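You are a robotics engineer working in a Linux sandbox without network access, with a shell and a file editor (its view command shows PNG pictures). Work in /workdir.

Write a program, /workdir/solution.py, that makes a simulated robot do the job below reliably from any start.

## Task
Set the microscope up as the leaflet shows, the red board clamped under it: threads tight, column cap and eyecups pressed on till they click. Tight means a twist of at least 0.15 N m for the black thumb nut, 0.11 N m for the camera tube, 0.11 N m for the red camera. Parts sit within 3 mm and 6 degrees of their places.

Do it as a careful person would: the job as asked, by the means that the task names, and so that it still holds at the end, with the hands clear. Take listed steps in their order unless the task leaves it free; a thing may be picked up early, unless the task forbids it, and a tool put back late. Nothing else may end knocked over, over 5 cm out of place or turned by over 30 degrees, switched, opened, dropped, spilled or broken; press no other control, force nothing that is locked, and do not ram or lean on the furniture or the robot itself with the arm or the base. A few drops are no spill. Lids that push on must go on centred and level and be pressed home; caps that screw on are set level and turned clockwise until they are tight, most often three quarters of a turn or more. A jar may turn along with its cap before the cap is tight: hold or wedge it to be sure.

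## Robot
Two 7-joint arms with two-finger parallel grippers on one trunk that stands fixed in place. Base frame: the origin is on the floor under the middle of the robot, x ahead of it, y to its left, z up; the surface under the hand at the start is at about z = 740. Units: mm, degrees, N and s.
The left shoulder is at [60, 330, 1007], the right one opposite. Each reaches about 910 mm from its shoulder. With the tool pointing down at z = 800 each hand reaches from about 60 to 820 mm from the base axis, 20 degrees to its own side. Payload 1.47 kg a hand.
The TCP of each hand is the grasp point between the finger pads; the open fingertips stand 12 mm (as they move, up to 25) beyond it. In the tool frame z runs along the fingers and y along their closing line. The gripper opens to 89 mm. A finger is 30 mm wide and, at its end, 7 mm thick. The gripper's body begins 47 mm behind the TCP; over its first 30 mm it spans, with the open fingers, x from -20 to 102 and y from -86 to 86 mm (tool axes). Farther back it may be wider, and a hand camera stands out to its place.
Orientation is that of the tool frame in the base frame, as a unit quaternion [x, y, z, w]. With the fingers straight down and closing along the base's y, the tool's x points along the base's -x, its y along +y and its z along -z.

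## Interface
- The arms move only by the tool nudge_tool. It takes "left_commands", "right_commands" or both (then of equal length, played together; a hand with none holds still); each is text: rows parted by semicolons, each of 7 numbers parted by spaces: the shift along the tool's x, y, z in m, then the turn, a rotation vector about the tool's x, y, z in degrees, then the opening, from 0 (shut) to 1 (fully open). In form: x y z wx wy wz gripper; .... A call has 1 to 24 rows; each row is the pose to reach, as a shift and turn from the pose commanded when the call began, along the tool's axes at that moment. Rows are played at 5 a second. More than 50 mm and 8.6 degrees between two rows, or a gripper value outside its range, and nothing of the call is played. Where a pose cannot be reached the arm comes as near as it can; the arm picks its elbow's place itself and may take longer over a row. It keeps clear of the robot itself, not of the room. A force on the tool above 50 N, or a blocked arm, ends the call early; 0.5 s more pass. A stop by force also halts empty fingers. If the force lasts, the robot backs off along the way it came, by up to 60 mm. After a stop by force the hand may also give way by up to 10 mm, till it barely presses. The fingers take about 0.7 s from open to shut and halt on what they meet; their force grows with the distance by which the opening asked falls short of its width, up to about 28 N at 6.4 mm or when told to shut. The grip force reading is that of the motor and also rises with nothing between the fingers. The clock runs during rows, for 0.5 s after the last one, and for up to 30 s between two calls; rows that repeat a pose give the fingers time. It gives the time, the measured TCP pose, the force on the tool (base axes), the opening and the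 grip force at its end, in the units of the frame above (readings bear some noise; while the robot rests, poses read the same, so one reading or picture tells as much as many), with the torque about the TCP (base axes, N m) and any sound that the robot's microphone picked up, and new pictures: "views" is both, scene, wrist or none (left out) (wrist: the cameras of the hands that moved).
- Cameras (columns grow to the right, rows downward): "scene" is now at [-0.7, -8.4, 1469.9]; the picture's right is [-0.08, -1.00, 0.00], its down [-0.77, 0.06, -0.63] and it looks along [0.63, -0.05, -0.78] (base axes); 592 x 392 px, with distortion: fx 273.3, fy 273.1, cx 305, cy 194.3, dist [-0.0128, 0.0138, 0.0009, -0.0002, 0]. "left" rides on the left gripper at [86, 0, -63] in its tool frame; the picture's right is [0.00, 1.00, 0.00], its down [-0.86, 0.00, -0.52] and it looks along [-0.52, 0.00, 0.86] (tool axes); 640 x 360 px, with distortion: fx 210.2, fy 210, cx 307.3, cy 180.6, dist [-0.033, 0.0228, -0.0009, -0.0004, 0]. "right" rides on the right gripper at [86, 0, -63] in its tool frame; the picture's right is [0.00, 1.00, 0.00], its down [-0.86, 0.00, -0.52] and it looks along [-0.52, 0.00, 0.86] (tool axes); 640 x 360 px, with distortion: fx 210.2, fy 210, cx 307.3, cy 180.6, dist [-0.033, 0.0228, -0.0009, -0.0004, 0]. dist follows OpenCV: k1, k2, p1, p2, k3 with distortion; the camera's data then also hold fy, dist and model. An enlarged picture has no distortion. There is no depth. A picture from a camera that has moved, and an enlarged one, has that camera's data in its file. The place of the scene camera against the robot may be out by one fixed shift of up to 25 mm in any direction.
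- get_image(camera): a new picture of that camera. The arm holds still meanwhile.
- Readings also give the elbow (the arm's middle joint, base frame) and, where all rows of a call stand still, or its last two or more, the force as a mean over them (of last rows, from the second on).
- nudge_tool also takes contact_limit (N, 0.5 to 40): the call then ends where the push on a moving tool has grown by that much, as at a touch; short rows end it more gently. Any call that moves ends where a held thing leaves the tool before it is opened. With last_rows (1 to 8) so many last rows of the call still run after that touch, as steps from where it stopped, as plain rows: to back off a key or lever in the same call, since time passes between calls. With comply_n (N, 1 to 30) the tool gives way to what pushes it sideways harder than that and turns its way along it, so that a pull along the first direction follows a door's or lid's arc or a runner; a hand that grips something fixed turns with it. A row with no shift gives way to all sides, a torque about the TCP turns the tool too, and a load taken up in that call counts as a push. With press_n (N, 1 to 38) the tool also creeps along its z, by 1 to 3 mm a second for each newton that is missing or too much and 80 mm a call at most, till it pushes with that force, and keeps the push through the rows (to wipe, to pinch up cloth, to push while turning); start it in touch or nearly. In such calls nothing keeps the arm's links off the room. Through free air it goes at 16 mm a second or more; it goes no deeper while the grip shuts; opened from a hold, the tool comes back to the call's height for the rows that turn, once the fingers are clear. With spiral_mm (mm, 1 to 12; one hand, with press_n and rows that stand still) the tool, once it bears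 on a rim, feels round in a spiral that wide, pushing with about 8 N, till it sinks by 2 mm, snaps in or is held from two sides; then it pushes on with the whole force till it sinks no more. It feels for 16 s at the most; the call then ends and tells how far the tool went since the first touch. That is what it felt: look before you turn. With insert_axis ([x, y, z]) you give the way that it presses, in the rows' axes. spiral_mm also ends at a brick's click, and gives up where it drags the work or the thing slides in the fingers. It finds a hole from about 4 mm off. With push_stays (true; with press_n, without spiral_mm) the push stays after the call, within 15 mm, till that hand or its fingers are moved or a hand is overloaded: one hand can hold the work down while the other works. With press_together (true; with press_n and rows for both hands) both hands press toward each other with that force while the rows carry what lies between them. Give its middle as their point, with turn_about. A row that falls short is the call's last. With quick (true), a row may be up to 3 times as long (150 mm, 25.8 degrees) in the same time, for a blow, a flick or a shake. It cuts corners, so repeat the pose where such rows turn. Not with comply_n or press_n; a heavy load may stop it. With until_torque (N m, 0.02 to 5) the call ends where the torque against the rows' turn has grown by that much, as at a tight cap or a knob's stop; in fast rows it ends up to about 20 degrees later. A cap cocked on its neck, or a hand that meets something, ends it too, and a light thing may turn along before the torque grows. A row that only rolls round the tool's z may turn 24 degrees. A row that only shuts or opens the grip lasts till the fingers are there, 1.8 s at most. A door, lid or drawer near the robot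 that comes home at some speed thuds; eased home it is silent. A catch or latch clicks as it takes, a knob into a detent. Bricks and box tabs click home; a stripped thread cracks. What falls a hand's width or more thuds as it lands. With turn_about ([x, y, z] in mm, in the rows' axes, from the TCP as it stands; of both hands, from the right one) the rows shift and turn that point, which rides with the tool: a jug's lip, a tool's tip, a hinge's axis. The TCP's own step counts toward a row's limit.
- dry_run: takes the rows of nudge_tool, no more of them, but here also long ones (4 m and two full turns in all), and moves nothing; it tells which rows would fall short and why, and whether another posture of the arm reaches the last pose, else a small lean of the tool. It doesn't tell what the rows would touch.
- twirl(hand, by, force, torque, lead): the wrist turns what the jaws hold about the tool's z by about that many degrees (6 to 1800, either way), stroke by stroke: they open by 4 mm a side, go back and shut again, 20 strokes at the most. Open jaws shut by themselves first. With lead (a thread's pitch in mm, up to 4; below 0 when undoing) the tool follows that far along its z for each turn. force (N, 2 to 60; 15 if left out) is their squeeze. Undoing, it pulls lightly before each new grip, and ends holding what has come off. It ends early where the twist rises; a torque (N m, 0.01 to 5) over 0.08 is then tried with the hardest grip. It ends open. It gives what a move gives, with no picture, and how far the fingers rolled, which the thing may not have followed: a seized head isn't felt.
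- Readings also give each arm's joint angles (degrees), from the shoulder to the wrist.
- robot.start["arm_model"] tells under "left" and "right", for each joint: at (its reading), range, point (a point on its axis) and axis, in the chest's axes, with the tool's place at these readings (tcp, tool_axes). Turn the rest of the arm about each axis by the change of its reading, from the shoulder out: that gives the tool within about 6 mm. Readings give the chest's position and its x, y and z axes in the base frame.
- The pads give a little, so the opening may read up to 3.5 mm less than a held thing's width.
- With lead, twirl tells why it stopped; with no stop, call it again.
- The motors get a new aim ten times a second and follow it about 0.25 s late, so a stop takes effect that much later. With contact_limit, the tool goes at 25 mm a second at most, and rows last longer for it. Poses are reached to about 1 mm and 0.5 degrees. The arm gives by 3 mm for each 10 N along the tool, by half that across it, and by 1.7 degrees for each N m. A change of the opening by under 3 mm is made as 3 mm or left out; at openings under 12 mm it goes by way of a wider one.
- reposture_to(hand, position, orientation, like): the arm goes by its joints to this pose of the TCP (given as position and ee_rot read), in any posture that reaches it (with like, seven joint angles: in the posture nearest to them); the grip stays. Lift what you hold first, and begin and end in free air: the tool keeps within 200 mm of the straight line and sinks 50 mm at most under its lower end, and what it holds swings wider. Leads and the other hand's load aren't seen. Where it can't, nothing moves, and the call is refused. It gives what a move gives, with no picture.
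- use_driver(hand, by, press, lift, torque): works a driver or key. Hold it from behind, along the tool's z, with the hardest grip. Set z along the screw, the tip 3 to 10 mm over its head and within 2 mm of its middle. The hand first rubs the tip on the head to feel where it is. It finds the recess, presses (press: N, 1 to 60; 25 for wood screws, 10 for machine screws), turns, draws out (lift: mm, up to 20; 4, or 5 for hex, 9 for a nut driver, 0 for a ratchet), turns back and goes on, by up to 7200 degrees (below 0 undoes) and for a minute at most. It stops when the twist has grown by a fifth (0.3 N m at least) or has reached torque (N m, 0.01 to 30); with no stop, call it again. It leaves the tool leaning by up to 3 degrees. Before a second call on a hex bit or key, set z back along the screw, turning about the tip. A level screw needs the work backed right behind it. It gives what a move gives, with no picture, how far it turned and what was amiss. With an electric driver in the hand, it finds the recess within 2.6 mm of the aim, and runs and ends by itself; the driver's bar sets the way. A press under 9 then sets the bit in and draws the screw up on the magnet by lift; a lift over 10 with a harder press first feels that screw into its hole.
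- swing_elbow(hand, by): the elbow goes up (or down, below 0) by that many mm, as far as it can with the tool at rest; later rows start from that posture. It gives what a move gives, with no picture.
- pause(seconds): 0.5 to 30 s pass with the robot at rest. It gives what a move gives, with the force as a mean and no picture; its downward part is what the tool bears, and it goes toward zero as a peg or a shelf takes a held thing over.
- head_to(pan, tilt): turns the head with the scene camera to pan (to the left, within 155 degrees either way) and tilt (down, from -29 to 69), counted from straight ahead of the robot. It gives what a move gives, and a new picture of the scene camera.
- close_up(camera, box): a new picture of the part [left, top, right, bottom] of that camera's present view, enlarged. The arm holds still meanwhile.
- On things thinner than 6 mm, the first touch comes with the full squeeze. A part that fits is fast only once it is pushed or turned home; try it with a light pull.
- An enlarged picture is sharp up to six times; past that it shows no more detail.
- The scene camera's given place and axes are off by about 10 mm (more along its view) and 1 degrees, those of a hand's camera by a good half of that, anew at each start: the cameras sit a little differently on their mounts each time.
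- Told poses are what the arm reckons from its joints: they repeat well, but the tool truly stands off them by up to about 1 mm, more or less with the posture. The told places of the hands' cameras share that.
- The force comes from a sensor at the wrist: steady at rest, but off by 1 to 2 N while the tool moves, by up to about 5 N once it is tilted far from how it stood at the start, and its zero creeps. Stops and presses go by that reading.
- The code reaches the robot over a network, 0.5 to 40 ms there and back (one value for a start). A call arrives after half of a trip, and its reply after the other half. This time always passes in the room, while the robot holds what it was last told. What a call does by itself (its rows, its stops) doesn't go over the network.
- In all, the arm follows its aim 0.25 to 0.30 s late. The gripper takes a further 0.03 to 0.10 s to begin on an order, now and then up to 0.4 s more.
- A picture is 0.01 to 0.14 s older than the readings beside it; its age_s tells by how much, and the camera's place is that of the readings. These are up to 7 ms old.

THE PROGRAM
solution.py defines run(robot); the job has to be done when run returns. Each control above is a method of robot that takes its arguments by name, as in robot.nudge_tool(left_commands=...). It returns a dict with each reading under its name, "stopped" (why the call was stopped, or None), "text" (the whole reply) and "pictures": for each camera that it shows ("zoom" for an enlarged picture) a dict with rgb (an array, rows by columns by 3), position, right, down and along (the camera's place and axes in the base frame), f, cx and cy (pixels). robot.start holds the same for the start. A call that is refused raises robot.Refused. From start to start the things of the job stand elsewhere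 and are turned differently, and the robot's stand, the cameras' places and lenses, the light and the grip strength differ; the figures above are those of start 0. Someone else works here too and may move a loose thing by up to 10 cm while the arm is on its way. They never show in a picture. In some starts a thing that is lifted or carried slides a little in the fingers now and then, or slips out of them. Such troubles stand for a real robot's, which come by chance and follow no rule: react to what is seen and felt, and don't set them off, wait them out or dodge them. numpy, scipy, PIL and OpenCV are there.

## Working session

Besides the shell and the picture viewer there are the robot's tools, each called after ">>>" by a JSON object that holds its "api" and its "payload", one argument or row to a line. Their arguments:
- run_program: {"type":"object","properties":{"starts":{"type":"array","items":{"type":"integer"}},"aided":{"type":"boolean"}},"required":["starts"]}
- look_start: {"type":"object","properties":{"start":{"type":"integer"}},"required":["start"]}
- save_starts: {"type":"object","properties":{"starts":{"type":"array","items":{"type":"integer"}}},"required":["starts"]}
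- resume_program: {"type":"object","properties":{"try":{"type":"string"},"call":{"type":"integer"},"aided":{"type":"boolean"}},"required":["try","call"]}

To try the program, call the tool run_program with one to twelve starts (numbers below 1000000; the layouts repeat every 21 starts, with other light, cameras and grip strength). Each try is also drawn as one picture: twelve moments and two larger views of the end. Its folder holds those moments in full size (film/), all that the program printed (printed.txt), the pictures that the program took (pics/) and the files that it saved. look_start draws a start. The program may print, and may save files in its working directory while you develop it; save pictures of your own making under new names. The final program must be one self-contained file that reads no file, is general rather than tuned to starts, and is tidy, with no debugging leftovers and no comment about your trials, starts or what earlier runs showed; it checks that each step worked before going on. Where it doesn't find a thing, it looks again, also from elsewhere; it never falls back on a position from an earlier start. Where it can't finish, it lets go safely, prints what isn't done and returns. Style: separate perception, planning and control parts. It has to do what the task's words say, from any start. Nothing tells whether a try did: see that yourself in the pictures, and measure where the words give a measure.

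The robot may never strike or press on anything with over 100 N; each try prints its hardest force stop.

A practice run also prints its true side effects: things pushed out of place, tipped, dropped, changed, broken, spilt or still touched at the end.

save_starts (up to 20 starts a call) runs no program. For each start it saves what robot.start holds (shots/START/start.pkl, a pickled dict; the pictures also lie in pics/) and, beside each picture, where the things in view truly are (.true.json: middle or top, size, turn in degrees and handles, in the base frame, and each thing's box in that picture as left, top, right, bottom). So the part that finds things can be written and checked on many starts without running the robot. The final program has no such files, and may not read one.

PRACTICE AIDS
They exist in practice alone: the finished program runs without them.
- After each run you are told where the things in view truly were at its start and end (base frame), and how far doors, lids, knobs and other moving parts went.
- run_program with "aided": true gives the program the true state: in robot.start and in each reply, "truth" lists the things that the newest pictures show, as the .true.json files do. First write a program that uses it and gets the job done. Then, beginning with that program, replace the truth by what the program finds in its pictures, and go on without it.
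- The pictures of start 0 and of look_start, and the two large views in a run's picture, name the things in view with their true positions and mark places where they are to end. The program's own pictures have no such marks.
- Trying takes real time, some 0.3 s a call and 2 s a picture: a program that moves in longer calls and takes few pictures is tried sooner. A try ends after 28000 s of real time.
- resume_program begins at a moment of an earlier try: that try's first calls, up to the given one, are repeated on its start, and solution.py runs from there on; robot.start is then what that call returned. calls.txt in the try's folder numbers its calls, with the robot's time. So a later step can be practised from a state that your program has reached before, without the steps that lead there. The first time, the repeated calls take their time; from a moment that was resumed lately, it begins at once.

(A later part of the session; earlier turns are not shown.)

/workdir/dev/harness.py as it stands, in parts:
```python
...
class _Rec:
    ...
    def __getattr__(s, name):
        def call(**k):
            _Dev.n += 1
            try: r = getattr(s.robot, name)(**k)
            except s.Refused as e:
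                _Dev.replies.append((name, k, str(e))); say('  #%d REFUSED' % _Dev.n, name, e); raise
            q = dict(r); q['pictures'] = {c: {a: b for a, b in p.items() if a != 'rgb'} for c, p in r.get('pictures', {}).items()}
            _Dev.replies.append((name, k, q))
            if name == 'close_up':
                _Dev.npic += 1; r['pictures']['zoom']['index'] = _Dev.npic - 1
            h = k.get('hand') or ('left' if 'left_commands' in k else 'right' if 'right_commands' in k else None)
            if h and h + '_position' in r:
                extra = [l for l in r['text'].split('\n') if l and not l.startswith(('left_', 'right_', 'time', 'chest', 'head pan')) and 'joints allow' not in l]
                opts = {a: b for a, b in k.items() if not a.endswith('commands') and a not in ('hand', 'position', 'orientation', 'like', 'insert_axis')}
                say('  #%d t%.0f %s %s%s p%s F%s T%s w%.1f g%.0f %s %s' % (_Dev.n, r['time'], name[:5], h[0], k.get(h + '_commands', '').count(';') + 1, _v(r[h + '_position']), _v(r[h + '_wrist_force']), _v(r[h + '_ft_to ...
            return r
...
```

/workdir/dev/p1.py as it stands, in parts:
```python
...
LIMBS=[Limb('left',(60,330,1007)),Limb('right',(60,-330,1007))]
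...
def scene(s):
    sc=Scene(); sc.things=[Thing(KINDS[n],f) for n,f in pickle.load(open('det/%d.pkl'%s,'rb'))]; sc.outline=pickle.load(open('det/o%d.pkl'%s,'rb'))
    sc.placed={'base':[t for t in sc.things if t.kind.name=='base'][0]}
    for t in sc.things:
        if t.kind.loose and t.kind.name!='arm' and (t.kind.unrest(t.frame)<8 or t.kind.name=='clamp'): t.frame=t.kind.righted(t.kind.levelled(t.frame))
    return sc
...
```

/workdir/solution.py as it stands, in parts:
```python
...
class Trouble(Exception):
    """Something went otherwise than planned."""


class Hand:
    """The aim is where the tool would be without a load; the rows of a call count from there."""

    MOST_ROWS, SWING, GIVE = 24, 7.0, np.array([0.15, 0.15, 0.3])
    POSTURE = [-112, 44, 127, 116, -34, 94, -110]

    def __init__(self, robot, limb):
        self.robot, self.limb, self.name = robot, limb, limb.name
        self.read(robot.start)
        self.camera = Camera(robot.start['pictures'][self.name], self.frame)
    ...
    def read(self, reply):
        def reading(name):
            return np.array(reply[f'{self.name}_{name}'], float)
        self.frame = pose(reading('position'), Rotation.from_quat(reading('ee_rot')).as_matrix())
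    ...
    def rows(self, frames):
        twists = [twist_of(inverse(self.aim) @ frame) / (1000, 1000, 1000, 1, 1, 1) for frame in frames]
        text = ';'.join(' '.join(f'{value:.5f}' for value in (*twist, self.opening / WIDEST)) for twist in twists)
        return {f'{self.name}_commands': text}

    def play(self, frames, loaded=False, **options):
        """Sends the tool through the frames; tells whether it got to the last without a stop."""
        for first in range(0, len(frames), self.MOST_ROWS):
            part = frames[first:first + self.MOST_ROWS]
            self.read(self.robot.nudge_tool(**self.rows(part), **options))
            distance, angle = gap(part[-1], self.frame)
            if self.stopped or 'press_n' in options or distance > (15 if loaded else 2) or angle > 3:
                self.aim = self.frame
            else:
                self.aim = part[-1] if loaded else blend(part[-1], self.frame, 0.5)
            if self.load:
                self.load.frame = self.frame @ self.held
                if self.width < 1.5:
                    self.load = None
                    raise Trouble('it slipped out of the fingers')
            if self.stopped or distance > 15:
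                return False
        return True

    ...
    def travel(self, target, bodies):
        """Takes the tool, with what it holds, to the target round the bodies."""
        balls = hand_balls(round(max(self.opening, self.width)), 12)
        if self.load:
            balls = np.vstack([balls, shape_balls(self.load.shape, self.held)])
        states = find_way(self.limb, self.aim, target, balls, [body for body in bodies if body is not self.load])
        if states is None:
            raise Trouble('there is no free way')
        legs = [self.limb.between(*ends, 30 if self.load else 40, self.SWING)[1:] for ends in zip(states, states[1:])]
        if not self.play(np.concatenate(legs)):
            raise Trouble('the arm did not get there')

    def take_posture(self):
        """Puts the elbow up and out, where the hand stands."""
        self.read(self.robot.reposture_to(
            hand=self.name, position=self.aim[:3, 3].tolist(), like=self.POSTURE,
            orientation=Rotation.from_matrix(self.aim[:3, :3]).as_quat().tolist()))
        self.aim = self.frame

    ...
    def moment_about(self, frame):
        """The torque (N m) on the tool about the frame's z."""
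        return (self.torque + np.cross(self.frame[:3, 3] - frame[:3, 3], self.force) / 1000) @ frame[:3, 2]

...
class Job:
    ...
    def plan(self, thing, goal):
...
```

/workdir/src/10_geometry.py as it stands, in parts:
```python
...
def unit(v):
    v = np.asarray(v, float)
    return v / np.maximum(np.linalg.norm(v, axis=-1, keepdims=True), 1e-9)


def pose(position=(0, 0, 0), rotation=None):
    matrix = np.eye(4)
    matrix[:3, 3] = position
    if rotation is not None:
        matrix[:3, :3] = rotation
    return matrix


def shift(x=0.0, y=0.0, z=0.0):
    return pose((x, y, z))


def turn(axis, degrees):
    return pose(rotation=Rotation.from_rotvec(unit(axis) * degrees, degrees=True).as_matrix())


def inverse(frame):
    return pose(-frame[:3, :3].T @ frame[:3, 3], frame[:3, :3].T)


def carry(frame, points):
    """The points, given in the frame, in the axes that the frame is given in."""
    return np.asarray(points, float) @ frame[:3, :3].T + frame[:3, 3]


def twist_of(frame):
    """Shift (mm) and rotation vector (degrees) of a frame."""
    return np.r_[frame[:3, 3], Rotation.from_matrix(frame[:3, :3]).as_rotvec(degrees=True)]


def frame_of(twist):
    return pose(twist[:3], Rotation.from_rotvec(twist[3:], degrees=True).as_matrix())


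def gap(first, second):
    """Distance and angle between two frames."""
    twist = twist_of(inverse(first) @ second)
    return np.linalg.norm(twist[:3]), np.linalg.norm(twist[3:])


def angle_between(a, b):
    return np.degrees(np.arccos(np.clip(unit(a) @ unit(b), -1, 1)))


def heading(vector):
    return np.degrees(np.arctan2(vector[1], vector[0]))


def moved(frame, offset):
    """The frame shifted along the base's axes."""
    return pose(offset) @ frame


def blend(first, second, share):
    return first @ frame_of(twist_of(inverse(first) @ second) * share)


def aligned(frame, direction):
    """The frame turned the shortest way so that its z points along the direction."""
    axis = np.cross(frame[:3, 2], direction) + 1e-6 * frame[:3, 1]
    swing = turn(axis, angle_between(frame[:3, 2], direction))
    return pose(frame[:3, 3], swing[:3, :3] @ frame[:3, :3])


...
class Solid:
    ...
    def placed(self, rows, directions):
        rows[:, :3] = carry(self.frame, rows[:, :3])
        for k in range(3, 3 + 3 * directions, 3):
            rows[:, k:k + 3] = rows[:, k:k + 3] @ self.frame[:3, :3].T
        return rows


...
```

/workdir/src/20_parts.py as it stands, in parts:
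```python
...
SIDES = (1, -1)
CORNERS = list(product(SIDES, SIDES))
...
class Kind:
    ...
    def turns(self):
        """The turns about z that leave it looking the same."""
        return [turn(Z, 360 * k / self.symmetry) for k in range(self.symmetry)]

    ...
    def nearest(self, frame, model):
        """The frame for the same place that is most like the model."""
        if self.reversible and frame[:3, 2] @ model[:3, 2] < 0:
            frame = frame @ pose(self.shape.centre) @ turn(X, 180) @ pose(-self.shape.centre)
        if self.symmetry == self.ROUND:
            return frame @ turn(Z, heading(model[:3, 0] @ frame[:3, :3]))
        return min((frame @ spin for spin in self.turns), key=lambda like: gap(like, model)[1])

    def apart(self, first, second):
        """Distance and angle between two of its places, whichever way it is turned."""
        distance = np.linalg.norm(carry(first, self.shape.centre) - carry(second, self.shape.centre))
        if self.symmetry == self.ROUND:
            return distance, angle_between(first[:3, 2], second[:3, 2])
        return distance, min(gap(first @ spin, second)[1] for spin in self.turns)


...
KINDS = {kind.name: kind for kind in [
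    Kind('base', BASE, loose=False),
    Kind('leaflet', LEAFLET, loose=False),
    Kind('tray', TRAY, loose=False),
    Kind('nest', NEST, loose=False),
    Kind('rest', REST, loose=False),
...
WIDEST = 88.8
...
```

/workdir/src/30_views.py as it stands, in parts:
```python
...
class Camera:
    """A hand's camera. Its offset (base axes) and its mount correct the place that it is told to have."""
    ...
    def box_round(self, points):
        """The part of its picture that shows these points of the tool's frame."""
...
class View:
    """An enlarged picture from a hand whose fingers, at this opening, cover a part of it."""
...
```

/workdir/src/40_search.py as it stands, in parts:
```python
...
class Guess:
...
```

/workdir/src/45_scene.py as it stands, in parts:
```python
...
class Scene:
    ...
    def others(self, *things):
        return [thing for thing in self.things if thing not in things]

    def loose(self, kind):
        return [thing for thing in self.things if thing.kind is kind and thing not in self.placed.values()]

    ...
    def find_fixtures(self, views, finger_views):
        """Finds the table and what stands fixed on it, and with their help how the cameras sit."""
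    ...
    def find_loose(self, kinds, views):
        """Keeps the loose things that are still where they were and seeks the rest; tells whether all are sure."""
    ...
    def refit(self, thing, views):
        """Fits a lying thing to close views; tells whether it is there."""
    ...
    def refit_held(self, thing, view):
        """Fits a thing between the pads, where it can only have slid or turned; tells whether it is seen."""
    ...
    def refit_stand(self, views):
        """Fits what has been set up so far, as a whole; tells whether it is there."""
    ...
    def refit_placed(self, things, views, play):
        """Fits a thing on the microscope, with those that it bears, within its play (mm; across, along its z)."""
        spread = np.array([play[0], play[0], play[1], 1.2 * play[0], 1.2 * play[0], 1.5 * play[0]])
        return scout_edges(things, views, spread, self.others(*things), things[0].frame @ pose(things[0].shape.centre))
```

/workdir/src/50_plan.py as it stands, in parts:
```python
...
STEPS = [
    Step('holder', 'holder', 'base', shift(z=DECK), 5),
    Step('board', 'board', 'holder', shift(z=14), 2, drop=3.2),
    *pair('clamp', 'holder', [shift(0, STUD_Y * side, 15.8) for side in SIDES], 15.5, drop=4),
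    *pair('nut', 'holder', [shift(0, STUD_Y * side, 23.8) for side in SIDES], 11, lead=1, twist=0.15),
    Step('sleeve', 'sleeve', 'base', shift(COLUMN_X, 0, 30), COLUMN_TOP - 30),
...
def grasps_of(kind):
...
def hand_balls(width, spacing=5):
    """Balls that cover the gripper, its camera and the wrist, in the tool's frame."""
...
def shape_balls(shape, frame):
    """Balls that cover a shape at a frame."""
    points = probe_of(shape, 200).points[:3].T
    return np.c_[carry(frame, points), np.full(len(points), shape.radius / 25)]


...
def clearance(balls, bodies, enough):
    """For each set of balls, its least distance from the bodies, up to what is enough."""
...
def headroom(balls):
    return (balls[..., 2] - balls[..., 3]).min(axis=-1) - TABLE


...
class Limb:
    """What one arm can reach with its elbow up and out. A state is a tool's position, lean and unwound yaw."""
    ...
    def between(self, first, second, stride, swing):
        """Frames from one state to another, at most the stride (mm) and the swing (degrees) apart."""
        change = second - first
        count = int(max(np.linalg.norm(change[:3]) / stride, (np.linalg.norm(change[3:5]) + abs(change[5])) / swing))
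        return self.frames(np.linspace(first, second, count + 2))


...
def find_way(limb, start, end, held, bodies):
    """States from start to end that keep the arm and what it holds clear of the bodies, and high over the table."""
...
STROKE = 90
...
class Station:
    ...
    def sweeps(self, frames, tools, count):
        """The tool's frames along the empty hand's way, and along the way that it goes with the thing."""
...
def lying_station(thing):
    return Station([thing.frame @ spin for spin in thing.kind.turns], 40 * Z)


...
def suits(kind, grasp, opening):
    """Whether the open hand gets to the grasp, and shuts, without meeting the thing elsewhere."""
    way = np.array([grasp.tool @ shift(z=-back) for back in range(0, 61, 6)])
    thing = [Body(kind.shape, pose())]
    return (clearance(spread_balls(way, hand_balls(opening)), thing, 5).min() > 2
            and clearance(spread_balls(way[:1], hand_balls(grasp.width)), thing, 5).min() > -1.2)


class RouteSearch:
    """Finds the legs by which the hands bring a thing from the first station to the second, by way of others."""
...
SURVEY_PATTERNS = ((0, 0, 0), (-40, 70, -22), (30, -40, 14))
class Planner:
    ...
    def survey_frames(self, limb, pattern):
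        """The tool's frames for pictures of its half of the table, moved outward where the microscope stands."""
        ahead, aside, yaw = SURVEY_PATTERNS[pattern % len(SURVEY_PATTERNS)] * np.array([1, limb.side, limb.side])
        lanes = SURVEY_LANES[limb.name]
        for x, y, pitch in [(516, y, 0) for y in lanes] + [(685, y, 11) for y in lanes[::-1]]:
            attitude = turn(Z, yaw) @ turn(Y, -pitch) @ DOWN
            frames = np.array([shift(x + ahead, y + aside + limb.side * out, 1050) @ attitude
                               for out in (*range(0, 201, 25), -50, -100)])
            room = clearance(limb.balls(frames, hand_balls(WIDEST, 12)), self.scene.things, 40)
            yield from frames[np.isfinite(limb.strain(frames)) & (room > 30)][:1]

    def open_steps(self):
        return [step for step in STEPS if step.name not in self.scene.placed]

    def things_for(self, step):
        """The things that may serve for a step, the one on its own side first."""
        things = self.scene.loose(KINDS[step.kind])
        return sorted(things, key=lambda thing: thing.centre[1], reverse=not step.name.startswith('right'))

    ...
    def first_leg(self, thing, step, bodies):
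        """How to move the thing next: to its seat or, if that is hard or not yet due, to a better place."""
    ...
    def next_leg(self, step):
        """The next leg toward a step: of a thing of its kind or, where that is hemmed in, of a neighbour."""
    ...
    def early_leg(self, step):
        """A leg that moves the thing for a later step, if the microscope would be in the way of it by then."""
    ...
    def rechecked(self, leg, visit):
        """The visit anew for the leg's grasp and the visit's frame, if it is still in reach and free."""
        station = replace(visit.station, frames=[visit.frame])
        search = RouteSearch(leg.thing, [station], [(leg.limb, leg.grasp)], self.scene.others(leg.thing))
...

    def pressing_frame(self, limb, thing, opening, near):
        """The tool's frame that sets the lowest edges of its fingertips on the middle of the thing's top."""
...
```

```bash
cd /workdir/dev; export OMP_NUM_THREADS=1 OPENBLAS_NUM_THREADS=1
(python3 p1.py 1 2 3 4 5 6 7 8 9 10 > /tmp/pa.txt 2>&1 &) ; (python3 p1.py 11 12 13 14 15 16 17 18 19 > /tmp/pb.txt 2>&1 &); sleep 5
cat > ../src/60_control.py <<'E'


# =====================================================================================
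# Control: one hand, with its camera and its senses
# =====================================================================================

class Trouble(Exception):
    """Something went otherwise than planned."""


class Slip(Trouble):
    """The fingers have lost what they held."""


def surroundings(body, margin):
    """Points round the body, as far as the margin from it."""
    points = carry(body.frame, body.shape.hull)
    return np.vstack([points + margin * side * axis for side in SIDES for axis in (X, Y, Z)])


class Hand:
    """The aim is where the tool would be without a load; the rows of a call count from there."""

    MOST_ROWS, SWING, GIVE = 24, 7.0, np.array([0.15, 0.15, 0.3])
    POSTURE = [-112, 44, 127, 116, -34, 94, -110]

    def __init__(self, robot, limb):
        self.robot, self.limb, self.name = robot, limb, limb.name
        self.read(robot.start)
        self.camera = Camera(robot.start['pictures'][self.name], self.frame)
        self.aim, self.opening, self.clicked = self.frame, WIDEST, False
        self.load = self.held = None

    def read(self, reply):
        def reading(name):
            return np.array(reply[f'{self.name}_{name}'], float)
        self.frame = pose(reading('position'), Rotation.from_quat(reading('ee_rot')).as_matrix())
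        self.force, self.torque, self.width = reading('wrist_force'), reading('ft_torque'), float(reading('grip_width'))
        self.stopped, self.text = reply['stopped'], reply['text']

    def nudge(self, frames, **options):
        twists = [twist_of(inverse(self.aim) @ frame) / (1000, 1000, 1000, 1, 1, 1) for frame in frames]
        rows = ';'.join(' '.join(f'{value:.5f}' for value in (*twist, self.opening / WIDEST)) for twist in twists)
        try:
            self.read(self.robot.nudge_tool(**{f'{self.name}_commands': rows}, **options))
        except self.robot.Refused as refusal:
            raise Trouble(f'a move was refused: {refusal}') from None
        heard = self.text.partition('heard:')[2].partition('\n')[0]
        self.clicked |= 'snap' in heard or 'click' in heard
        if self.load:
            self.load.frame = self.frame @ self.held
            if self.width < 1.5 or 'left the tool' in self.text:
                self.aim, self.load = self.frame, None
                raise Slip('it slipped out of the fingers')

    def play(self, frames, loaded=False, **options):
        """Sends the tool through the frames; tells whether it got to the last without a stop."""
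        while len(frames):
            frames = [*self.steps(self.aim, frames[0], 48, 8.5), *frames[1:]]
            part, frames = frames[:self.MOST_ROWS], frames[self.MOST_ROWS:]
            self.nudge(part, **options)
            distance, angle = gap(part[-1], self.frame)
            if self.stopped or 'press_n' in options or distance > (15 if loaded else 2) or angle > 3:
                self.aim = self.frame
            else:
                self.aim = part[-1] if loaded else blend(part[-1], self.frame, 0.5)
            if self.stopped or distance > 15:
                return False
        return True

    @staticmethod
    def steps(start, end, stride, swing=SWING):
        distance, angle = gap(start, end)
        count = int(max(distance / stride, angle / swing)) + 1
        return [blend(start, end, (k + 1) / count) for k in range(count)]

    def glide(self, target, stride=30.0, **options):
        return self.play(self.steps(self.aim, target, stride), **options)

    def travel(self, target, bodies):
        """Takes the tool, with what it holds, to the target round the bodies."""
        balls = hand_balls(round(max(self.opening, self.width)), 12)
        if self.load:
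            balls = np.vstack([balls, shape_balls(self.load.shape, self.held)])
        states = find_way(self.limb, self.aim, target, balls, [body for body in bodies if body is not self.load])
        if states is None:
            raise Trouble('there is no free way')
        legs = [self.limb.between(*ends, 30 if self.load else 40, self.SWING)[1:] for ends in zip(states, states[1:])]
        if not self.play(np.concatenate(legs)):
            raise Trouble('the arm did not get there')

    def take_posture(self):
        """Puts the elbow up and out, where the hand stands."""
        with suppress(self.robot.Refused):
            self.read(self.robot.reposture_to(
                hand=self.name, position=self.aim[:3, 3].tolist(), like=self.POSTURE,
                orientation=Rotation.from_matrix(self.aim[:3, :3]).as_quat().tolist()))
            self.aim = self.frame

    def set_opening(self, opening):
        self.opening, self.load = float(np.clip(opening, 0, WIDEST)), None
        self.play([self.aim], loaded=True)

    def push(self, direction, newtons, rows, **options):
        """Creeps along the direction till the tool pushes with this force."""
        self.play([self.aim] * rows, press_n=newtons, insert_axis=(direction @ self.aim[:3, :3]).tolist(), **options)

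    def bend(self, free):
        """How far the arm is bent by the force that has come on top of the free one."""
        return self.aim[:3, :3] @ (self.GIVE * ((self.force - free) @ self.aim[:3, :3]))

    def relax(self, free):
        """Gives way till the tool no longer pushes."""
        for _ in range(3):
            if np.linalg.norm(self.force - free) > 4:
                self.play([moved(self.aim, self.bend(free))] * 3, loaded=True)
        self.aim = self.frame

    def moment_about(self, frame):
        """The torque (N m) on the tool about the frame's z."""
        return (self.torque + np.cross(self.frame[:3, 3] - frame[:3, 3], self.force) / 1000) @ frame[:3, 2]

    def view(self, box):
        picture = self.robot.close_up(camera=self.name, box=[int(round(side)) for side in box])['pictures']['zoom']
        return View(picture, self.camera, self.width)

    def view_of(self, points):
        return self.view(self.camera.box_round(carry(inverse(self.frame), points)))


# =====================================================================================
# Control: moves that go by feel
# =====================================================================================

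def lower(hand, target, axis, guided, beyond=3.5):
    """Lowers the tool along the axis till it bears, slowly where it may touch; gives its height over the target."""
    heights = sorted({*np.arange(guided + 3, guided - 4, -1.2), *np.linspace(guided - 4, 3, 8 * (guided > 12)),
                      *np.arange(min(3, guided - 4), -beyond, -1.0)}, reverse=True)
    hand.glide(moved(target, axis * (guided + 5)), stride=12)
    hand.play([moved(target, axis * height) for height in heights], contact_limit=5)
    return (hand.frame - target)[:3, 3] @ axis


def insert(hand, target, axis, step, free):
    """Takes the held thing down its guide, feeling round where it sticks; tells whether it got as far as it can go."""
    enough = 3.5 if not (step.twist or step.press) else min(step.guided + 2, 9.5)
    left = lower(hand, target, axis, step.guided, 3.5 if step.drop else 5)
    for _ in range(4 * (step.guided > 3)):
        if left < enough - 1:
            break
        bend = hand.bend(free)
        hand.glide(moved(hand.aim, bend - axis * (bend @ axis)))
        hand.push(-axis, 10, 3, spiral_mm=4)
        hand.relax(free)
        before, left = left, (hand.frame - target)[:3, 3] @ axis
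        if left > before - 1.5:
            break
    return left < enough


def press(hand, target, axis):
    """Presses with the fingertips at the target, harder and harder, till something clicks."""
    free = hand.force
    lower(hand, target, axis, 9)
    for newtons in (14, 26, 38):
        if not hand.clicked:
            hand.push(-axis, newtons, 10)
    hand.relax(free)
    hand.glide(moved(target, 30 * axis), stride=10)


class Screwing:
    """Runs a held thing down its thread stroke by stroke, and tightens it in small turns."""

    NUDGE, SLACK = 3.0, 0.04

    def __init__(self, hand, step, opening, free):
        self.hand, self.step, self.opening, self.free = hand, step, opening, free
        self.thing, self.tool, self.width = hand.load, inverse(hand.held), hand.width
        self.start, self.angle = hand.aim @ hand.held, 0.0
        self.idle, self.twists = hand.moment_about(self.start), []

    def turn_to(self, angle, **options):
        angles = np.linspace(self.angle, angle, int(abs(angle - self.angle) / 8.2) + 2)[1:]
        done = self.hand.play([self.start @ turn(Z, -each) @ self.tool for each in angles], loaded=True, **options)
        self.angle = angle if done else -twist_of(inverse(self.start) @ self.hand.aim @ inverse(self.tool))[5]
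        return done

    def centre(self):
        """Shifts the axis to where the fingers feel it."""
        across = self.hand.bend(self.free) @ self.start[:3, :3] * (1, 1, 0)
        self.start = self.start @ pose(0.7 * across.clip(-1, 1))

    def regrip(self):
        hand = self.hand
        hand.set_opening(self.opening)
        self.start = self.start @ shift(z=-self.step.lead * self.angle / 360)
        self.turn_to(0)
        self.idle, self.free = hand.moment_about(self.start), hand.force
        hand.set_opening(0)
        if abs(hand.width - self.width) > 4:
            raise Slip('it is no longer on its thread')
        self.centre()

    def finished(self):
        """Whether the twist is well over what is asked, or has stopped growing as the fingers slip."""
        peak = max(self.twists, default=0)
        return peak > 1.45 * self.step.twist or 0.7 * self.step.twist < peak < max(self.twists[:-14], default=0) + 0.005

    def run(self):
        """Gives the greatest twist (N m) that was reached."""
        strokes, careful = int(360 / STROKE * (self.step.guided / self.step.lead + 2)), 0
        while strokes and not self.finished():
            if self.angle > STROKE - 1:
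                self.regrip()
                strokes, careful = strokes - 1, careful and 5
            if careful:
                self.turn_to(min(self.angle + self.NUDGE, STROKE))
            elif not self.turn_to(STROKE, until_torque=0.07):
                careful, strokes = 6, max(strokes - 1, 0)
            twist = self.hand.moment_about(self.start) - self.idle
            self.twists += [twist] * (careful > 0)
            careful = 5 if abs(twist) > self.SLACK else max(careful - 1, 0)
            if not careful:
                self.centre()
        self.thing.frame = self.start @ turn(Z, -self.angle)
        return max(self.twists, default=0)
E
cat > ../src/70_job.py <<'E'


# =====================================================================================
# Control: the job
# =====================================================================================

SURVEY_BOX, FINGER_BOXES = (125, 0, 489, 205), ((70, 195, 300, 324), (315, 195, 545, 324))


class Job:
    def __init__(self, robot):
        self.hands = {name: Hand(robot, Limb(name, (60, 330 * side, 1007))) for name, side in zip(('left', 'right'), SIDES)}
        self.scene = Scene()
        self.planner = Planner([hand.limb for hand in self.hands.values()], self.scene)
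        self.leg, self.surveys, self.doubts = None, 0, []

    # ----- looking

    def go_home(self, hand):
        if gap(hand.frame, hand.limb.home)[0] > 20:
            hand.travel(hand.limb.home, self.scene.things)
            hand.take_posture()

    def survey_views(self, boxes=()):
        """Pictures of the whole table, each time from other places, and of the boxes in each hand's first view."""
        views, extras = [], []
        for hand in self.hands.values():
            hand.opening = WIDEST
            for index, frame in enumerate(self.planner.survey_frames(hand.limb, self.surveys)):
                with suppress(Trouble):
                    hand.travel(frame, self.scene.things)
                extras += [hand.view(box) for box in boxes if index == 0]
                views.append(hand.view(SURVEY_BOX))
            self.go_home(hand)
        self.surveys += 1
        return views, extras

    def wanted(self):
        return [KINDS[step.kind] for step in self.planner.open_steps()]

    def first_survey(self):
        for hand in self.hands.values():
            self.go_home(hand)
        views = []
        for _ in SURVEY_PATTERNS:
            more, finger_views = self.survey_views(() if self.scene.placed else FINGER_BOXES)
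            views += more
            if not self.scene.placed:
                self.scene.find_fixtures(views, finger_views)
            if self.scene.placed and (self.scene.find_loose(self.wanted(), views) or self.surveys > 1):
                return
        raise Trouble('the base is not found')

    def sight(self, hand, mouth=None, parent=None):
        """Looks how the held thing sits in the fingers and, if there is one, where the mouth of its seat is."""
        def square(reach):
            return carry(mouth, [(x * reach, y * reach, 0) for x, y in CORNERS]) if parent else np.zeros((0, 3))

        thing = hand.load
        view = hand.view_of(np.vstack([surroundings(thing, 6), square(20)]))
        thing.frame = view.tool @ hand.held
        if not self.scene.refit_held(thing, view) and thing.kind.soft:
            raise Slip('it is not in the fingers')
        hand.held = inverse(view.tool) @ thing.frame
        if parent:
            views = [view, hand.view_of(square(130))]
            if not self.scene.refit_stand(views):
                raise Trouble('the microscope is not where it was')
            if parent != 'base':
                self.scene.refit_placed([self.scene.placed[name] for name in family(parent) if name in self.scene.placed],
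                                        views, (0.8, 0.3))

    def check(self, hand, thing, step):
        """Looks, if need be from two places, whether the thing sits on its seat."""
        seat = self.scene.placed[step.parent].frame @ step.seat
        seat = thing.kind.nearest(seat, thing.frame) if not step.twist else aligned(pose(seat[:3, 3], thing.frame[:3, :3]), seat[:3, 2])
        felt, views = thing.frame @ shift(z=-(thing.frame - seat)[:3, 3] @ seat[:3, 2]), []
        for play in ((1.5, 0.8), (3, 2.5)):
            views.append(hand.view_of(surroundings(thing, 15)))
            thing.frame = felt
            support = self.scene.refit_placed([thing], views, play)
            distance, angle = thing.kind.apart(thing.frame, seat)
            if support > Guess.FAIR and distance < 2.6 and angle < 5:
                thing.frame = thing.frame @ shift(z=-(thing.frame - seat)[:3, 3] @ seat[:3, 2])
                return
            with suppress(Trouble):
                hand.travel(hand.aim @ shift(30, 45 * hand.limb.side, -45), self.scene.things)
        raise Trouble('it does not sit in its place')

    # ----- handling

    def approach(self, plan):
        """Brings a hand close over a thing, looking at it on the way; gives the leg that is to follow."""
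        leg, last, views = None, None, []
        for _ in range(5):
            leg = leg or plan()
            if leg is None:
                raise Trouble('it is not found, or no hand can take it')
            if last and last.limb is not leg.limb:
                self.go_home(self.hands[last.limb.name])
            hand, thing, views = self.hands[leg.limb.name], leg.thing, views[-1:] * bool(last and last.thing is leg.thing)
            hand.opening, last = WIDEST if leg.pick.station.standoff > 120 else leg.pick.opening, leg
            hand.travel(leg.pick.hover, self.scene.things)
            for back in (None, 65):
                if back:
                    hand.opening = leg.pick.opening
                    hand.glide(leg.pick.tool @ shift(z=-back))
                views.append(hand.view_of(surroundings(thing, 6 if back else 20)))
                if not self.scene.refit(thing, views):
                    self.scene.things.remove(thing)
                    raise Trouble('it is not where it was')
                frame = thing.kind.nearest(thing.frame, leg.pick.frame)
                visit = gap(frame, leg.pick.frame)[0] < 15 and self.planner.rechecked(leg, replace(leg.pick, frame=frame))
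                leg = visit and replace(leg, pick=visit)
                if not leg:
                    break
            else:
                return leg
        raise Trouble('no grasp holds up to a close look')

    def pick(self, hand, leg):
        visit, thing = leg.pick, leg.thing
        hand.opening, near = visit.opening, visit.tool @ shift(z=-4)
        hand.glide(visit.tool @ shift(z=-35))
        if not hand.play(hand.steps(hand.aim, near, 4) + hand.steps(near, visit.tool, 1.5), contact_limit=6):
            raise Trouble('the fingers met something')
        hand.set_opening(leg.grasp.width - 5 if thing.kind.soft else 0)
        if not thing.kind.soft and abs(hand.width - leg.grasp.width) > 5:
            raise Trouble('the fingers did not get hold of it')
        off = twist_of(inverse(hand.frame) @ visit.tool) * (1, 0, 1, 0, 1, 0)
        hand.load, hand.held = thing, frame_of(off) @ inverse(leg.grasp.tool)
        if not hand.glide(visit.lifted, stride=5, contact_limit=18):
            hand.glide(visit.tool, stride=5, contact_limit=18)
            hand.load = None
            raise Trouble('it does not come free')

    def release(self, hand, visit):
        hand.set_opening(visit.opening)
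        hand.glide(hand.aim @ shift(z=-min(visit.station.standoff, 100)), stride=15)

    def put_down(self, hand, visit):
        thing = hand.load
        hand.travel(visit.lifted, self.scene.things)
        self.sight(hand)
        lower(hand, visit.frame @ inverse(hand.held), unit(visit.station.way_out), 8, 5)
        thing.frame = visit.frame
        self.release(hand, visit)

    def seat(self, hand, leg):
        """Brings the held thing onto its seat, as far as it goes without force; gives the force on the free tool."""
        visit, step = leg.put, leg.put.station.step
        parent = self.scene.placed[step.parent]
        place = inverse(parent.frame) @ visit.frame
        hand.travel(visit.lifted, self.scene.things)
        for _ in range(3):
            self.sight(hand, parent.frame @ place @ shift(z=step.guided), step.parent)
            frame, grasp, free = parent.frame @ place, replace(leg.grasp, tool=inverse(hand.held)), hand.force
            slid = np.greater(gap(grasp.tool, leg.grasp.tool), (4, 5)).any()
            if slid and not self.planner.rechecked(replace(leg, grasp=grasp), replace(visit, frame=frame)):
                raise Trouble('it has slid too far in the fingers')
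            target, axis = frame @ grasp.tool, frame[:3, 2]
            if insert(hand, target, axis, step, free):
                return free
            hand.glide(moved(hand.aim, axis * (step.guided + 25 - (hand.aim - target)[:3, 3] @ axis)), stride=8)
        raise Trouble('it does not go in')

    def install(self, hand, leg):
        thing, visit, step = leg.thing, leg.put, leg.put.station.step
        hand.clicked, doubt = False, None
        free = self.seat(hand, leg)
        if step.twist and Screwing(hand, step, visit.opening, free).run() < step.twist:
            doubt = f'{step.name}: may not be tight'
        if step.press:
            hand.push(-visit.frame[:3, 2], 8, 5)
        if not step.twist:
            hand.relax(free - 5 * visit.frame[:3, 2] * (step.drop > 0))
        self.release(hand, visit)
        for _ in range(2 * bool(step.press)):
            if not hand.clicked:
                self.press_home(hand, thing, step)
        if step.press and not hand.clicked:
            doubt = f'{step.name}: no click was heard'
        self.check(hand, thing, step)
        self.scene.placed[step.name] = thing
        self.doubts += [doubt] * bool(doubt)

    def press_home(self, hand, thing, step):
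        seat = self.scene.placed[step.parent].frame @ step.seat
        thing.frame = thing.frame @ shift(z=-(thing.frame - seat)[:3, 3] @ seat[:3, 2])
        target = self.planner.pressing_frame(hand.limb, thing, step.press, hand.frame)
        if target is None:
            raise Trouble('there is no room to press it')
        hand.opening = step.press
        hand.travel(moved(target, 30 * seat[:3, 2]), self.scene.things)
        press(hand, target, seat[:3, 2])
        hand.opening = 60
        hand.glide(hand.aim @ shift(z=-30))

    def move(self, plan):
        """Does the leg that the plan gives, and brings the hand home."""
        self.leg = leg = self.approach(plan)
        hand = self.hands[leg.limb.name]
        try:
            self.pick(hand, leg)
            if leg.put.station.step:
                self.install(hand, leg)
            else:
                self.put_down(hand, leg.put)
        except Slip:
            self.lose(hand, leg)
            raise
        self.go_home(hand)

    # ----- troubles

    def lose(self, hand, leg):
        """Forgets where a thing that has slipped is, unless it can only have gone down its guide."""
        thing, step, hand.load = leg.thing, leg.put.station.step, None
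        off = carry(inverse(leg.put.frame), thing.frame[:3, 3])
        if step and np.hypot(*off[:2]) < 5 and off[2] < step.guided:
            thing.frame = leg.put.frame @ shift(z=-step.drop)
        elif thing in self.scene.things:
            self.scene.things.remove(thing)

    def clear(self, hand):
        """Puts back what the hand holds, and brings it home."""
        for _ in range(3):
            try:
                if hand.load:
                    self.put_down(hand, self.leg.pick)
                elif gap(hand.frame, hand.limb.home)[0] > 20:
                    hand.set_opening(hand.width + 9)
                    hand.glide(hand.aim @ shift(z=-50), stride=10, contact_limit=15)
                return self.go_home(hand)
            except Slip:
                self.lose(hand, self.leg)
            except Trouble:
                hand.glide(moved(hand.aim, 40 * Z), stride=10, contact_limit=15)

    def persist(self, action, step, tries):
        """Tries an action for a step; after each trouble clears the hands and looks over the table anew."""
        for left in reversed(range(tries)):
            try:
                return action(step)
            except Trouble as trouble:
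                print(f'{step.name}: {trouble}')
                for hand in self.hands.values():
                    self.clear(hand)
                if not left:
                    raise
                views, _ = self.survey_views()
                self.scene.refit_stand(views)
                self.scene.find_loose(self.wanted(), views)

    # ----- the steps

    def fetch_early(self, step):
        if self.planner.early_leg(step):
            self.move(lambda: self.planner.first_leg(thing := self.planner.things_for(step)[0], step, self.scene.others(thing)))

    def set_up(self, step):
        for _ in range(6):
            if step.name not in self.scene.placed:
                self.move(lambda: self.planner.next_leg(step))
        if step.name not in self.scene.placed:
            raise Trouble('it does not get to its seat')

    def do(self, step):
        if step.kind == 'arm':
            for later in self.planner.open_steps()[1:]:
                with suppress(Trouble):
                    self.persist(self.fetch_early, later, 3)
        self.persist(self.set_up, step, 6)


def run(robot):
    job = Job(robot)
    try:
        job.first_survey()
        for step in STEPS:
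            job.do(step)
    except Trouble as trouble:
        print(f'Stopped: {trouble}.')
    undone = [step.name for step in job.planner.open_steps()] + job.doubts
    print('Not done: ' + '; '.join(undone) if undone else 'The microscope is set up.')
E
sleep 420; cat /tmp/pa.txt /tmp/pb.txt
```

```text
1 [602. -40.] [6, 6, 5, 5, 6, 6] 195s 
   EARLY left eyecup None [inf, inf] 27s
   EARLY tube tube r g75/3.5 (817,-318 l15 r-4 o43)>(682,-384 l14 r28 o43) [inf, 20.1] 4s
   left eyecup: eyecup r g21/1.4 (814,-484 l22 r179 o49)>(544,-8 l7 r36 o42) press 0 [inf, inf, 2.3] 19s
   right eyecup: NO ROUTE [inf, inf, inf, inf, inf, inf, inf, inf] 75s
   tube: tube r g27/2.4 (682,-384 l61 r219 o43)>(619,-39 l28 r-22 o36) [9.7] 3s
2 [602. -40.] [6, 6, 5, 5, 6, 6] 105s 
   EARLY tube tube r g75/4.3 (840,-156 l21 r34 o43)>(484,0 l14 r43 o43) [inf, 21.4] 5s
   EARLY left lamp lamp r g7/0.3 (656,-428 l8 r98 o38)>(437,-55 l7 r154 o38) [inf, 10.1] 7s
   tube: tube l g89/5.0 (484,0 l15 r122 o55)>(507,334 l0 r120 o55) | tube r g27/2.4 (507,334 l61 r216 o43)>(618,-39 l27 r-22 o36) [inf, 20.9, 10.2, 13.2] 14s
   right lamp: MISSING [] 0s
3 [603. -90.] [6, 6, 5, 5, 6, 6] 106s 
   sleeve: sleeve r g27/6.4 (829,-49 l28 r-22 o67)>(465,-75 l27 r92 o67) | sleeve r g27/2.2 (465,-75 l27 r107 o52)>(699,-89 l28 r205 o45) [inf, 20.3, 3.8] 18s
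   EARLY tube tube r g105/4.3 (742,-362 l15 r-1 o43)>(682,-309 l21 r202 o43) [inf, 19.9] 3s
   tube: tube r g27/2.4 (682,-309 l61 r229 o43)>(619,-89 l27 r-8 o36) [9.1] 6s
11 [601.  60.] [6, 6, 5, 5, 6, 6] 131s 
   EARLY cap None [inf, inf] 5s
   EARLY tube None [10.5, 10.5] 4s
   EARLY left lamp lamp r g49/7.3 (850,33 l50 r152 o47)>(442,-19 l49 r89 o47) [inf, 22.8] 21s
   cap: NO ROUTE [inf, inf, inf, inf, inf, inf, inf, inf] 17s
   tube: tube r g27/2.4 (500,43 l62 r249 o36)>(619,59 l27 r-30 o36) [11.9, 13.0] 6s
12 [602.  60.] [6, 6, 5, 5, 6, 6] 117s 
   EARLY zoom zoom l g42/6.7 (830,70 l42 r134 o79)>(465,150 l41 r76 o79) [inf, 17.0] 25s
   EARLY tube tube r g75/4.3 (773,-20 l21 r113 o36)>(709,-150 l14 r197 o43) [inf, 23.4] 6s
   EARLY left lamp lamp r g27/1.4 (801,-182 l28 r157 o38)>(440,19 l27 r234 o38) [inf, 11.2] 5s
   tube: tube l g27/2.4 (709,-150 l61 r230 o43)>(619,60 l27 r82 o36) [9.9] 5s
13 [602.  59.] [6, 6, 5, 5, 6, 6] 96s 
   EARLY tube None [inf, inf] 4s
   EARLY left lamp lamp r g27/1.4 (744,-191 l27 r160 o38)>(465,-55 l27 r224 o38) [inf, 10.2] 11s
   tube: NO ROUTE [inf, inf, inf, inf, inf, inf, inf, inf] 13s
```

```bash
cd /workdir/dev; export OMP_NUM_THREADS=1 OPENBLAS_NUM_THREADS=1
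cat > p2.py <<'E'
from p1 import *
from collections import Counter
def why(sc,th,station,B,n=150):
    holds=[(l,g) for l in LIMBS for g in grasps_of(th.kind)]
    R=RouteSearch(th,[station],holds,B); H=R.hopes[0]; c=Counter(); B=B+list(station.crowd)
    idx=np.argwhere(np.isfinite(H)); N=len(idx); idx=idx[np.random.default_rng(0).permutation(N)[:n]]; best=(np.inf,)
    for h,v in idx:
        l,g=holds[h]; cost,vis=R.visit(station,l,g,station.frames[v]); tag=l.name[0]+':'
        if np.isfinite(cost): c[tag+'ok%d'%angle_between(g.tool[:3,2],-Z)]+=1; continue
        if not suits(th.kind,g,round(g.width+7,1)): c[tag+'self']+=1; continue
        e,la=station.sweeps(station.frames[v],station.frames[v]@g.tool,13); balls=l.balls(np.r_[e,la],hand_balls(round(g.width+7,1)))
        if headroom(balls).min()<1: c[tag+'table']+=1; continue
        b=min(B,key=lambda b:clearance(balls,[b],12).min()); part='/arm' if clearance(balls[:,:-6],[b],12).min()>.7 else ''; c[tag+getattr(b,'kind',KINDS['base']).name+part]+=1
        best=min(best,(-round(clearance(balls,[b],12).min(),1),tag,getattr(b,'kind',KINDS['base']).name,part,g.width,int(angle_between(vis.tool[:3,2] if vis else (station.frames[v]@g.tool)[:3,2],-Z))))
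    print('   ',N,dict(c.most_common(9)),'nearest miss',best)
if __name__=='__main__':
    for a in sys.argv[1:]:
        s,k=a.split(':'); sc=scene(int(s))
        for th in sc.loose(KINDS[k]):
            print(s,k,th.centre.round(),'z',th.frame[:3,2],'yaw %d'%heading(th.frame[:3,0]),'base',sc.placed['base'].frame[1,3].round(), [(o.kind.name,o.centre.round().tolist()) for o in sc.others(th) if o.distance([th.centre])[0]<70])
            why(sc,th,lying_station(th),sc.others(th))
E
python3 p2.py 1:eyecup 11:cap 13:tube; sleep 200; cat /tmp/pa.txt /tmp/pb.txt | grep -v "^   tube\|EARLY tube tube" | sed -n '5,200p'
```

```text
1 eyecup [ 466. -256.  748.] z [-0.  0.  1.] yaw -18 base -40.0 [('tray', [504.0, -347.0, 749.0]), ('board', [541.0, -252.0, 753.0])]
    1778 {'r:tray': 107, 'l:tray': 30, 'r:table': 6, 'r:tray/arm': 4, 'l:table': 2, 'l:tray/arm': 1} nearest miss (np.float64(-1.2), 'r:', 'tray', '/arm', 35, 0)
1 eyecup [ 815. -485.  746.] z [-0.  0.  1.] yaw -10 base -40.0 [('leaflet', [956.0, -298.0, 870.0])]
    204 {'r:lamp': 23, 'r:ok34': 22, 'r:ok27': 20, 'r:ok21': 18, 'r:ok14': 15, 'r:ok22': 13, 'r:ok15': 11, 'r:ok42': 10, 'r:ok49': 7} nearest miss (np.float64(2.0), 'r:', 'lamp', '', 35, 35)
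11 cap [ 482. -169.  751.] z [-0.  0.  1.] yaw 87 base 60.0 [('tray', [515.0, -241.0, 749.0]), ('board', [551.0, -145.0, 755.0])]
    671 {'r:tray': 82, 'l:tray': 53, 'r:tray/arm': 8, 'l:tray/arm': 3, 'l:table': 2, 'r:table': 1, 'r:clamp': 1} nearest miss (np.float64(-1.7), 'l:', 'tray', '/arm', 48, 0)
13 tube [824.  91. 755.] z [0.91 0.42 0.  ] yaw -155 base 59.0 [('leaflet', [935.0, -163.0, 870.0])]
    14 {'l:base': 7, 'l:table': 3, 'r:table': 2, 'r:base': 2} nearest miss (np.float64(33.4), 'l:', 'base', '', 29, 33)
2 [602. -40.] [6, 6, 5, 5, 6, 6] 105s 
   EARLY left lamp lamp r g7/0.3 (656,-428 l8 r98 o38)>(437,-55 l7 r154 o38) [inf, 10.1] 7s
   right lamp: MISSING [] 0s
3 [603. -90.] [6, 6, 5, 5, 6, 6] 106s 
   sleeve: sleeve r g27/6.4 (829,-49 l28 r-22 o67)>(465,-75 l27 r92 o67) | sleeve r g27/2.2 (465,-75 l27 r107 o52)>(699,-89 l28 r205 o45) [inf, 20.3, 3.8] 18s
4 [ 602. -141.] [6, 6, 5, 5, 6, 6] 116s 
   holder: holder r g49/7.3 (828,-122 l50 r101 o20)>(440,-75 l49 r92 o20) | holder r g7/1.0 (440,-75 l7 r118 o66)>(601,-141 l7 r104 o59) [inf, 24.5, 2.8] 18s
5 [602.  60.] [6, 6, 5, 5, 6, 6] 82s 
   EARLY left lamp lamp r g0/0.7 (675,-180 l0 r198 o38)>(459,75 l0 r45 o38) [inf, 8.1] 6s
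11 [601.  60.] [6, 6, 5, 5, 6, 6] 131s 
   EARLY cap None [inf, inf] 5s
   EARLY tube None [10.5, 10.5] 4s
   EARLY left lamp lamp r g49/7.3 (850,33 l50 r152 o47)>(442,-19 l49 r89 o47) [inf, 22.8] 21s
   cap: NO ROUTE [inf, inf, inf, inf, inf, inf, inf, inf] 17s
12 [602.  60.] [6, 6, 5, 5, 6, 6] 117s 
   EARLY zoom zoom l g42/6.7 (830,70 l42 r134 o79)>(465,150 l41 r76 o79) [inf, 17.0] 25s
   EARLY left lamp lamp r g27/1.4 (801,-182 l28 r157 o38)>(440,19 l27 r234 o38) [inf, 11.2] 5s
13 [602.  59.] [6, 6, 5, 5, 6, 6] 96s 
   EARLY tube None [inf, inf] 4s
   EARLY left lamp lamp r g27/1.4 (744,-191 l27 r160 o38)>(465,-55 l27 r224 o38) [inf, 10.2] 11s
14 [602.  60.] [6, 6, 5, 5, 6, 6] 86s 
   EARLY zoom zoom l g42/2.0 (862,261 l42 r230 o60)>(464,-25 l42 r83 o60) [inf, 11.7] 7s
   EARLY tube None [10.5, 10.5] 2s
   EARLY left lamp lamp r g42/2.4 (813,-81 l41 r133 o38)>(440,380 l42 r144 o38) [inf, 15.0] 9s
15 [602. -40.] [6, 6, 5, 5, 6, 6] 86s 
   sleeve: sleeve l g59/3.1 (884,7 l59 r152 o52)>(699,-40 l59 r221 o45) [13.8, 23.6] 3s
   EARLY left lamp lamp r g15/0.6 (772,-249 l15 r63 o38)>(484,-125 l15 r29 o38) [inf, 10.3] 6s
   EARLY right lamp lamp r g7/1.4 (785,-342 l8 r185 o38)>(665,-244 l7 r93 o38) [inf, 10.1] 5s
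16 [ 602. -140.] [6, 6, 5, 5, 6, 6] 159s 
   left nut: nut r g0/0.3 (439,-624 l0 r204 o38)>(601,-95 l0 r98 o31) [inf, inf, 0.8] 20s
   right nut: NO ROUTE [inf, inf, inf, inf, inf, inf, inf, inf] 62s
   EARLY left lamp lamp r g34/2.4 (816,-445 l34 r188 o38)>(467,280 l35 r175 o38) [inf, 13.8] 16s
```

```bash
cd /workdir/dev; export OMP_NUM_THREADS=1 OPENBLAS_NUM_THREADS=1
python3 p2.py 16:nut; sleep 330; cat /tmp/pa.txt | grep -v "^   tube\|EARLY tube tube" | sed -n '14,200p';  cat /tmp/pb.txt | grep -v "^   tube\|EARLY tube tube" | sed -n '25,200p'
```

```text
16 nut [ 439. -346.  746.] z [-0.  0.  1.] yaw -34 base -140.0 [('tray', [517.0, -438.0, 749.0])]
    730 {'r:tray': 136, 'l:tray': 12, 'r:clamp': 1, 'r:cap': 1} nearest miss (np.float64(-0.7), 'r:', 'tray', '', 24, 14)
16 nut [ 439. -625.  745.] z [-0.  0.  1.] yaw -1 base -140.0 [('tray', [517.0, -438.0, 749.0])]
    500 {'r:ok7': 56, 'r:ok22': 17, 'r:ok0': 17, 'r:ok21': 16, 'r:ok15': 12, 'r:ok14': 12, 'r:ok27': 11, 'r:ok34': 9} nearest miss (inf,)
6 [601. -39.] [6, 6, 5, 5, 6, 6] 109s 
   EARLY left lamp lamp l g42/7.5 (805,-19 l42 r135 o47)>(687,169 l42 r103 o47) [inf, 19.8] 28s
7 [601. -40.] [6, 6, 5, 5, 6, 6] 116s 
   holder: lamp r g27/1.4 (785,-65 l28 r121 o38)>(459,50 l27 r122 o38) | holder r g59/7.7 (836,35 l59 r152 o13)>(740,-325 l59 r258 o20) | holder r g7/1.0 (740,-325 l7 r148 o66)>(601,-40 l7 r114 o59) [inf, inf, inf, 31.1, 12.3, inf, 31.1, 2.8] 30s
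8 [602. -40.] [6, 6, 5, 5, 6, 6] 72s 
   EARLY zoom None [12.3, 12.3] 2s
   EARLY head head l g27/1.1 (810,161 l27 r227 o68)>(473,-50 l27 r233 o68) [inf, 10.1] 3s
   EARLY left lamp lamp r g14/1.0 (782,-236 l15 r169 o38)>(434,25 l14 r229 o38) [inf, 11.0] 4s
   zoom: zoom l g59/2.7 (873,22 l59 r141 o60)>(601,-39 l59 r105 o53) [12.3, 19.4] 5s
9 [602.  61.] [6, 6, 5, 5, 6, 6] 104s 
   EARLY zoom None [12.3, 12.3] 3s
   EARLY head head l g15/0.6 (761,261 l15 r67 o68)>(448,0 l15 r46 o68) [inf, 7.9] 3s
   EARLY tube None [10.3, 10.3] 2s
   EARLY left lamp None [inf, inf] 30s
   EARLY right lamp lamp r g7/1.4 (768,-111 l7 r155 o38)>(434,-497 l7 r5 o38) [inf, 12.2] 8s
   zoom: zoom l g59/2.7 (867,114 l60 r120 o60)>(602,60 l59 r95 o53) [12.3, 15.6] 10s
   left lamp: lamp r g42/2.4 (830,-44 l41 r125 o38)>(459,2 l42 r53 o38) | lamp l g7/1.0 (459,2 l7 r9 o38)>(602,156 l7 r284 o31) [inf, 15.0, 2.1] 12s
   EARLY left lamp None [inf, inf] 95s
   arm: arm l g22/0.9 (719,457 l12 r35 o66)>(440,64 l22 r133 o66) | arm l g14/0.6 (440,64 l14 r116 o66)>(698,60 l15 r205 o59) [inf, 10.0, 1.3] 4s
   left lamp: lamp r g34/2.1 (790,-227 l35 r137 o31)>(602,156 l35 r231 o31) [inf, inf, 6.9] 60s
   right lamp: NO ROUTE [inf, inf] 41s
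18 [604.  60.] [6, 6, 5, 5, 6, 6] 96s 
   right clamp: NO ROUTE [inf, inf, inf, inf, inf, inf, inf, inf] 2s
   sleeve: sleeve l g49/7.3 (920,167 l50 r176 o67)>(465,150 l49 r48 o67) | sleeve l g27/2.2 (465,150 l27 r97 o52)>(700,59 l28 r207 o45) [inf, 22.2, 3.8] 4s
   EARLY left lamp lamp r g42/2.4 (815,-8 l42 r127 o38)>(470,152 l42 r207 o38) [inf, 14.5] 8s
```

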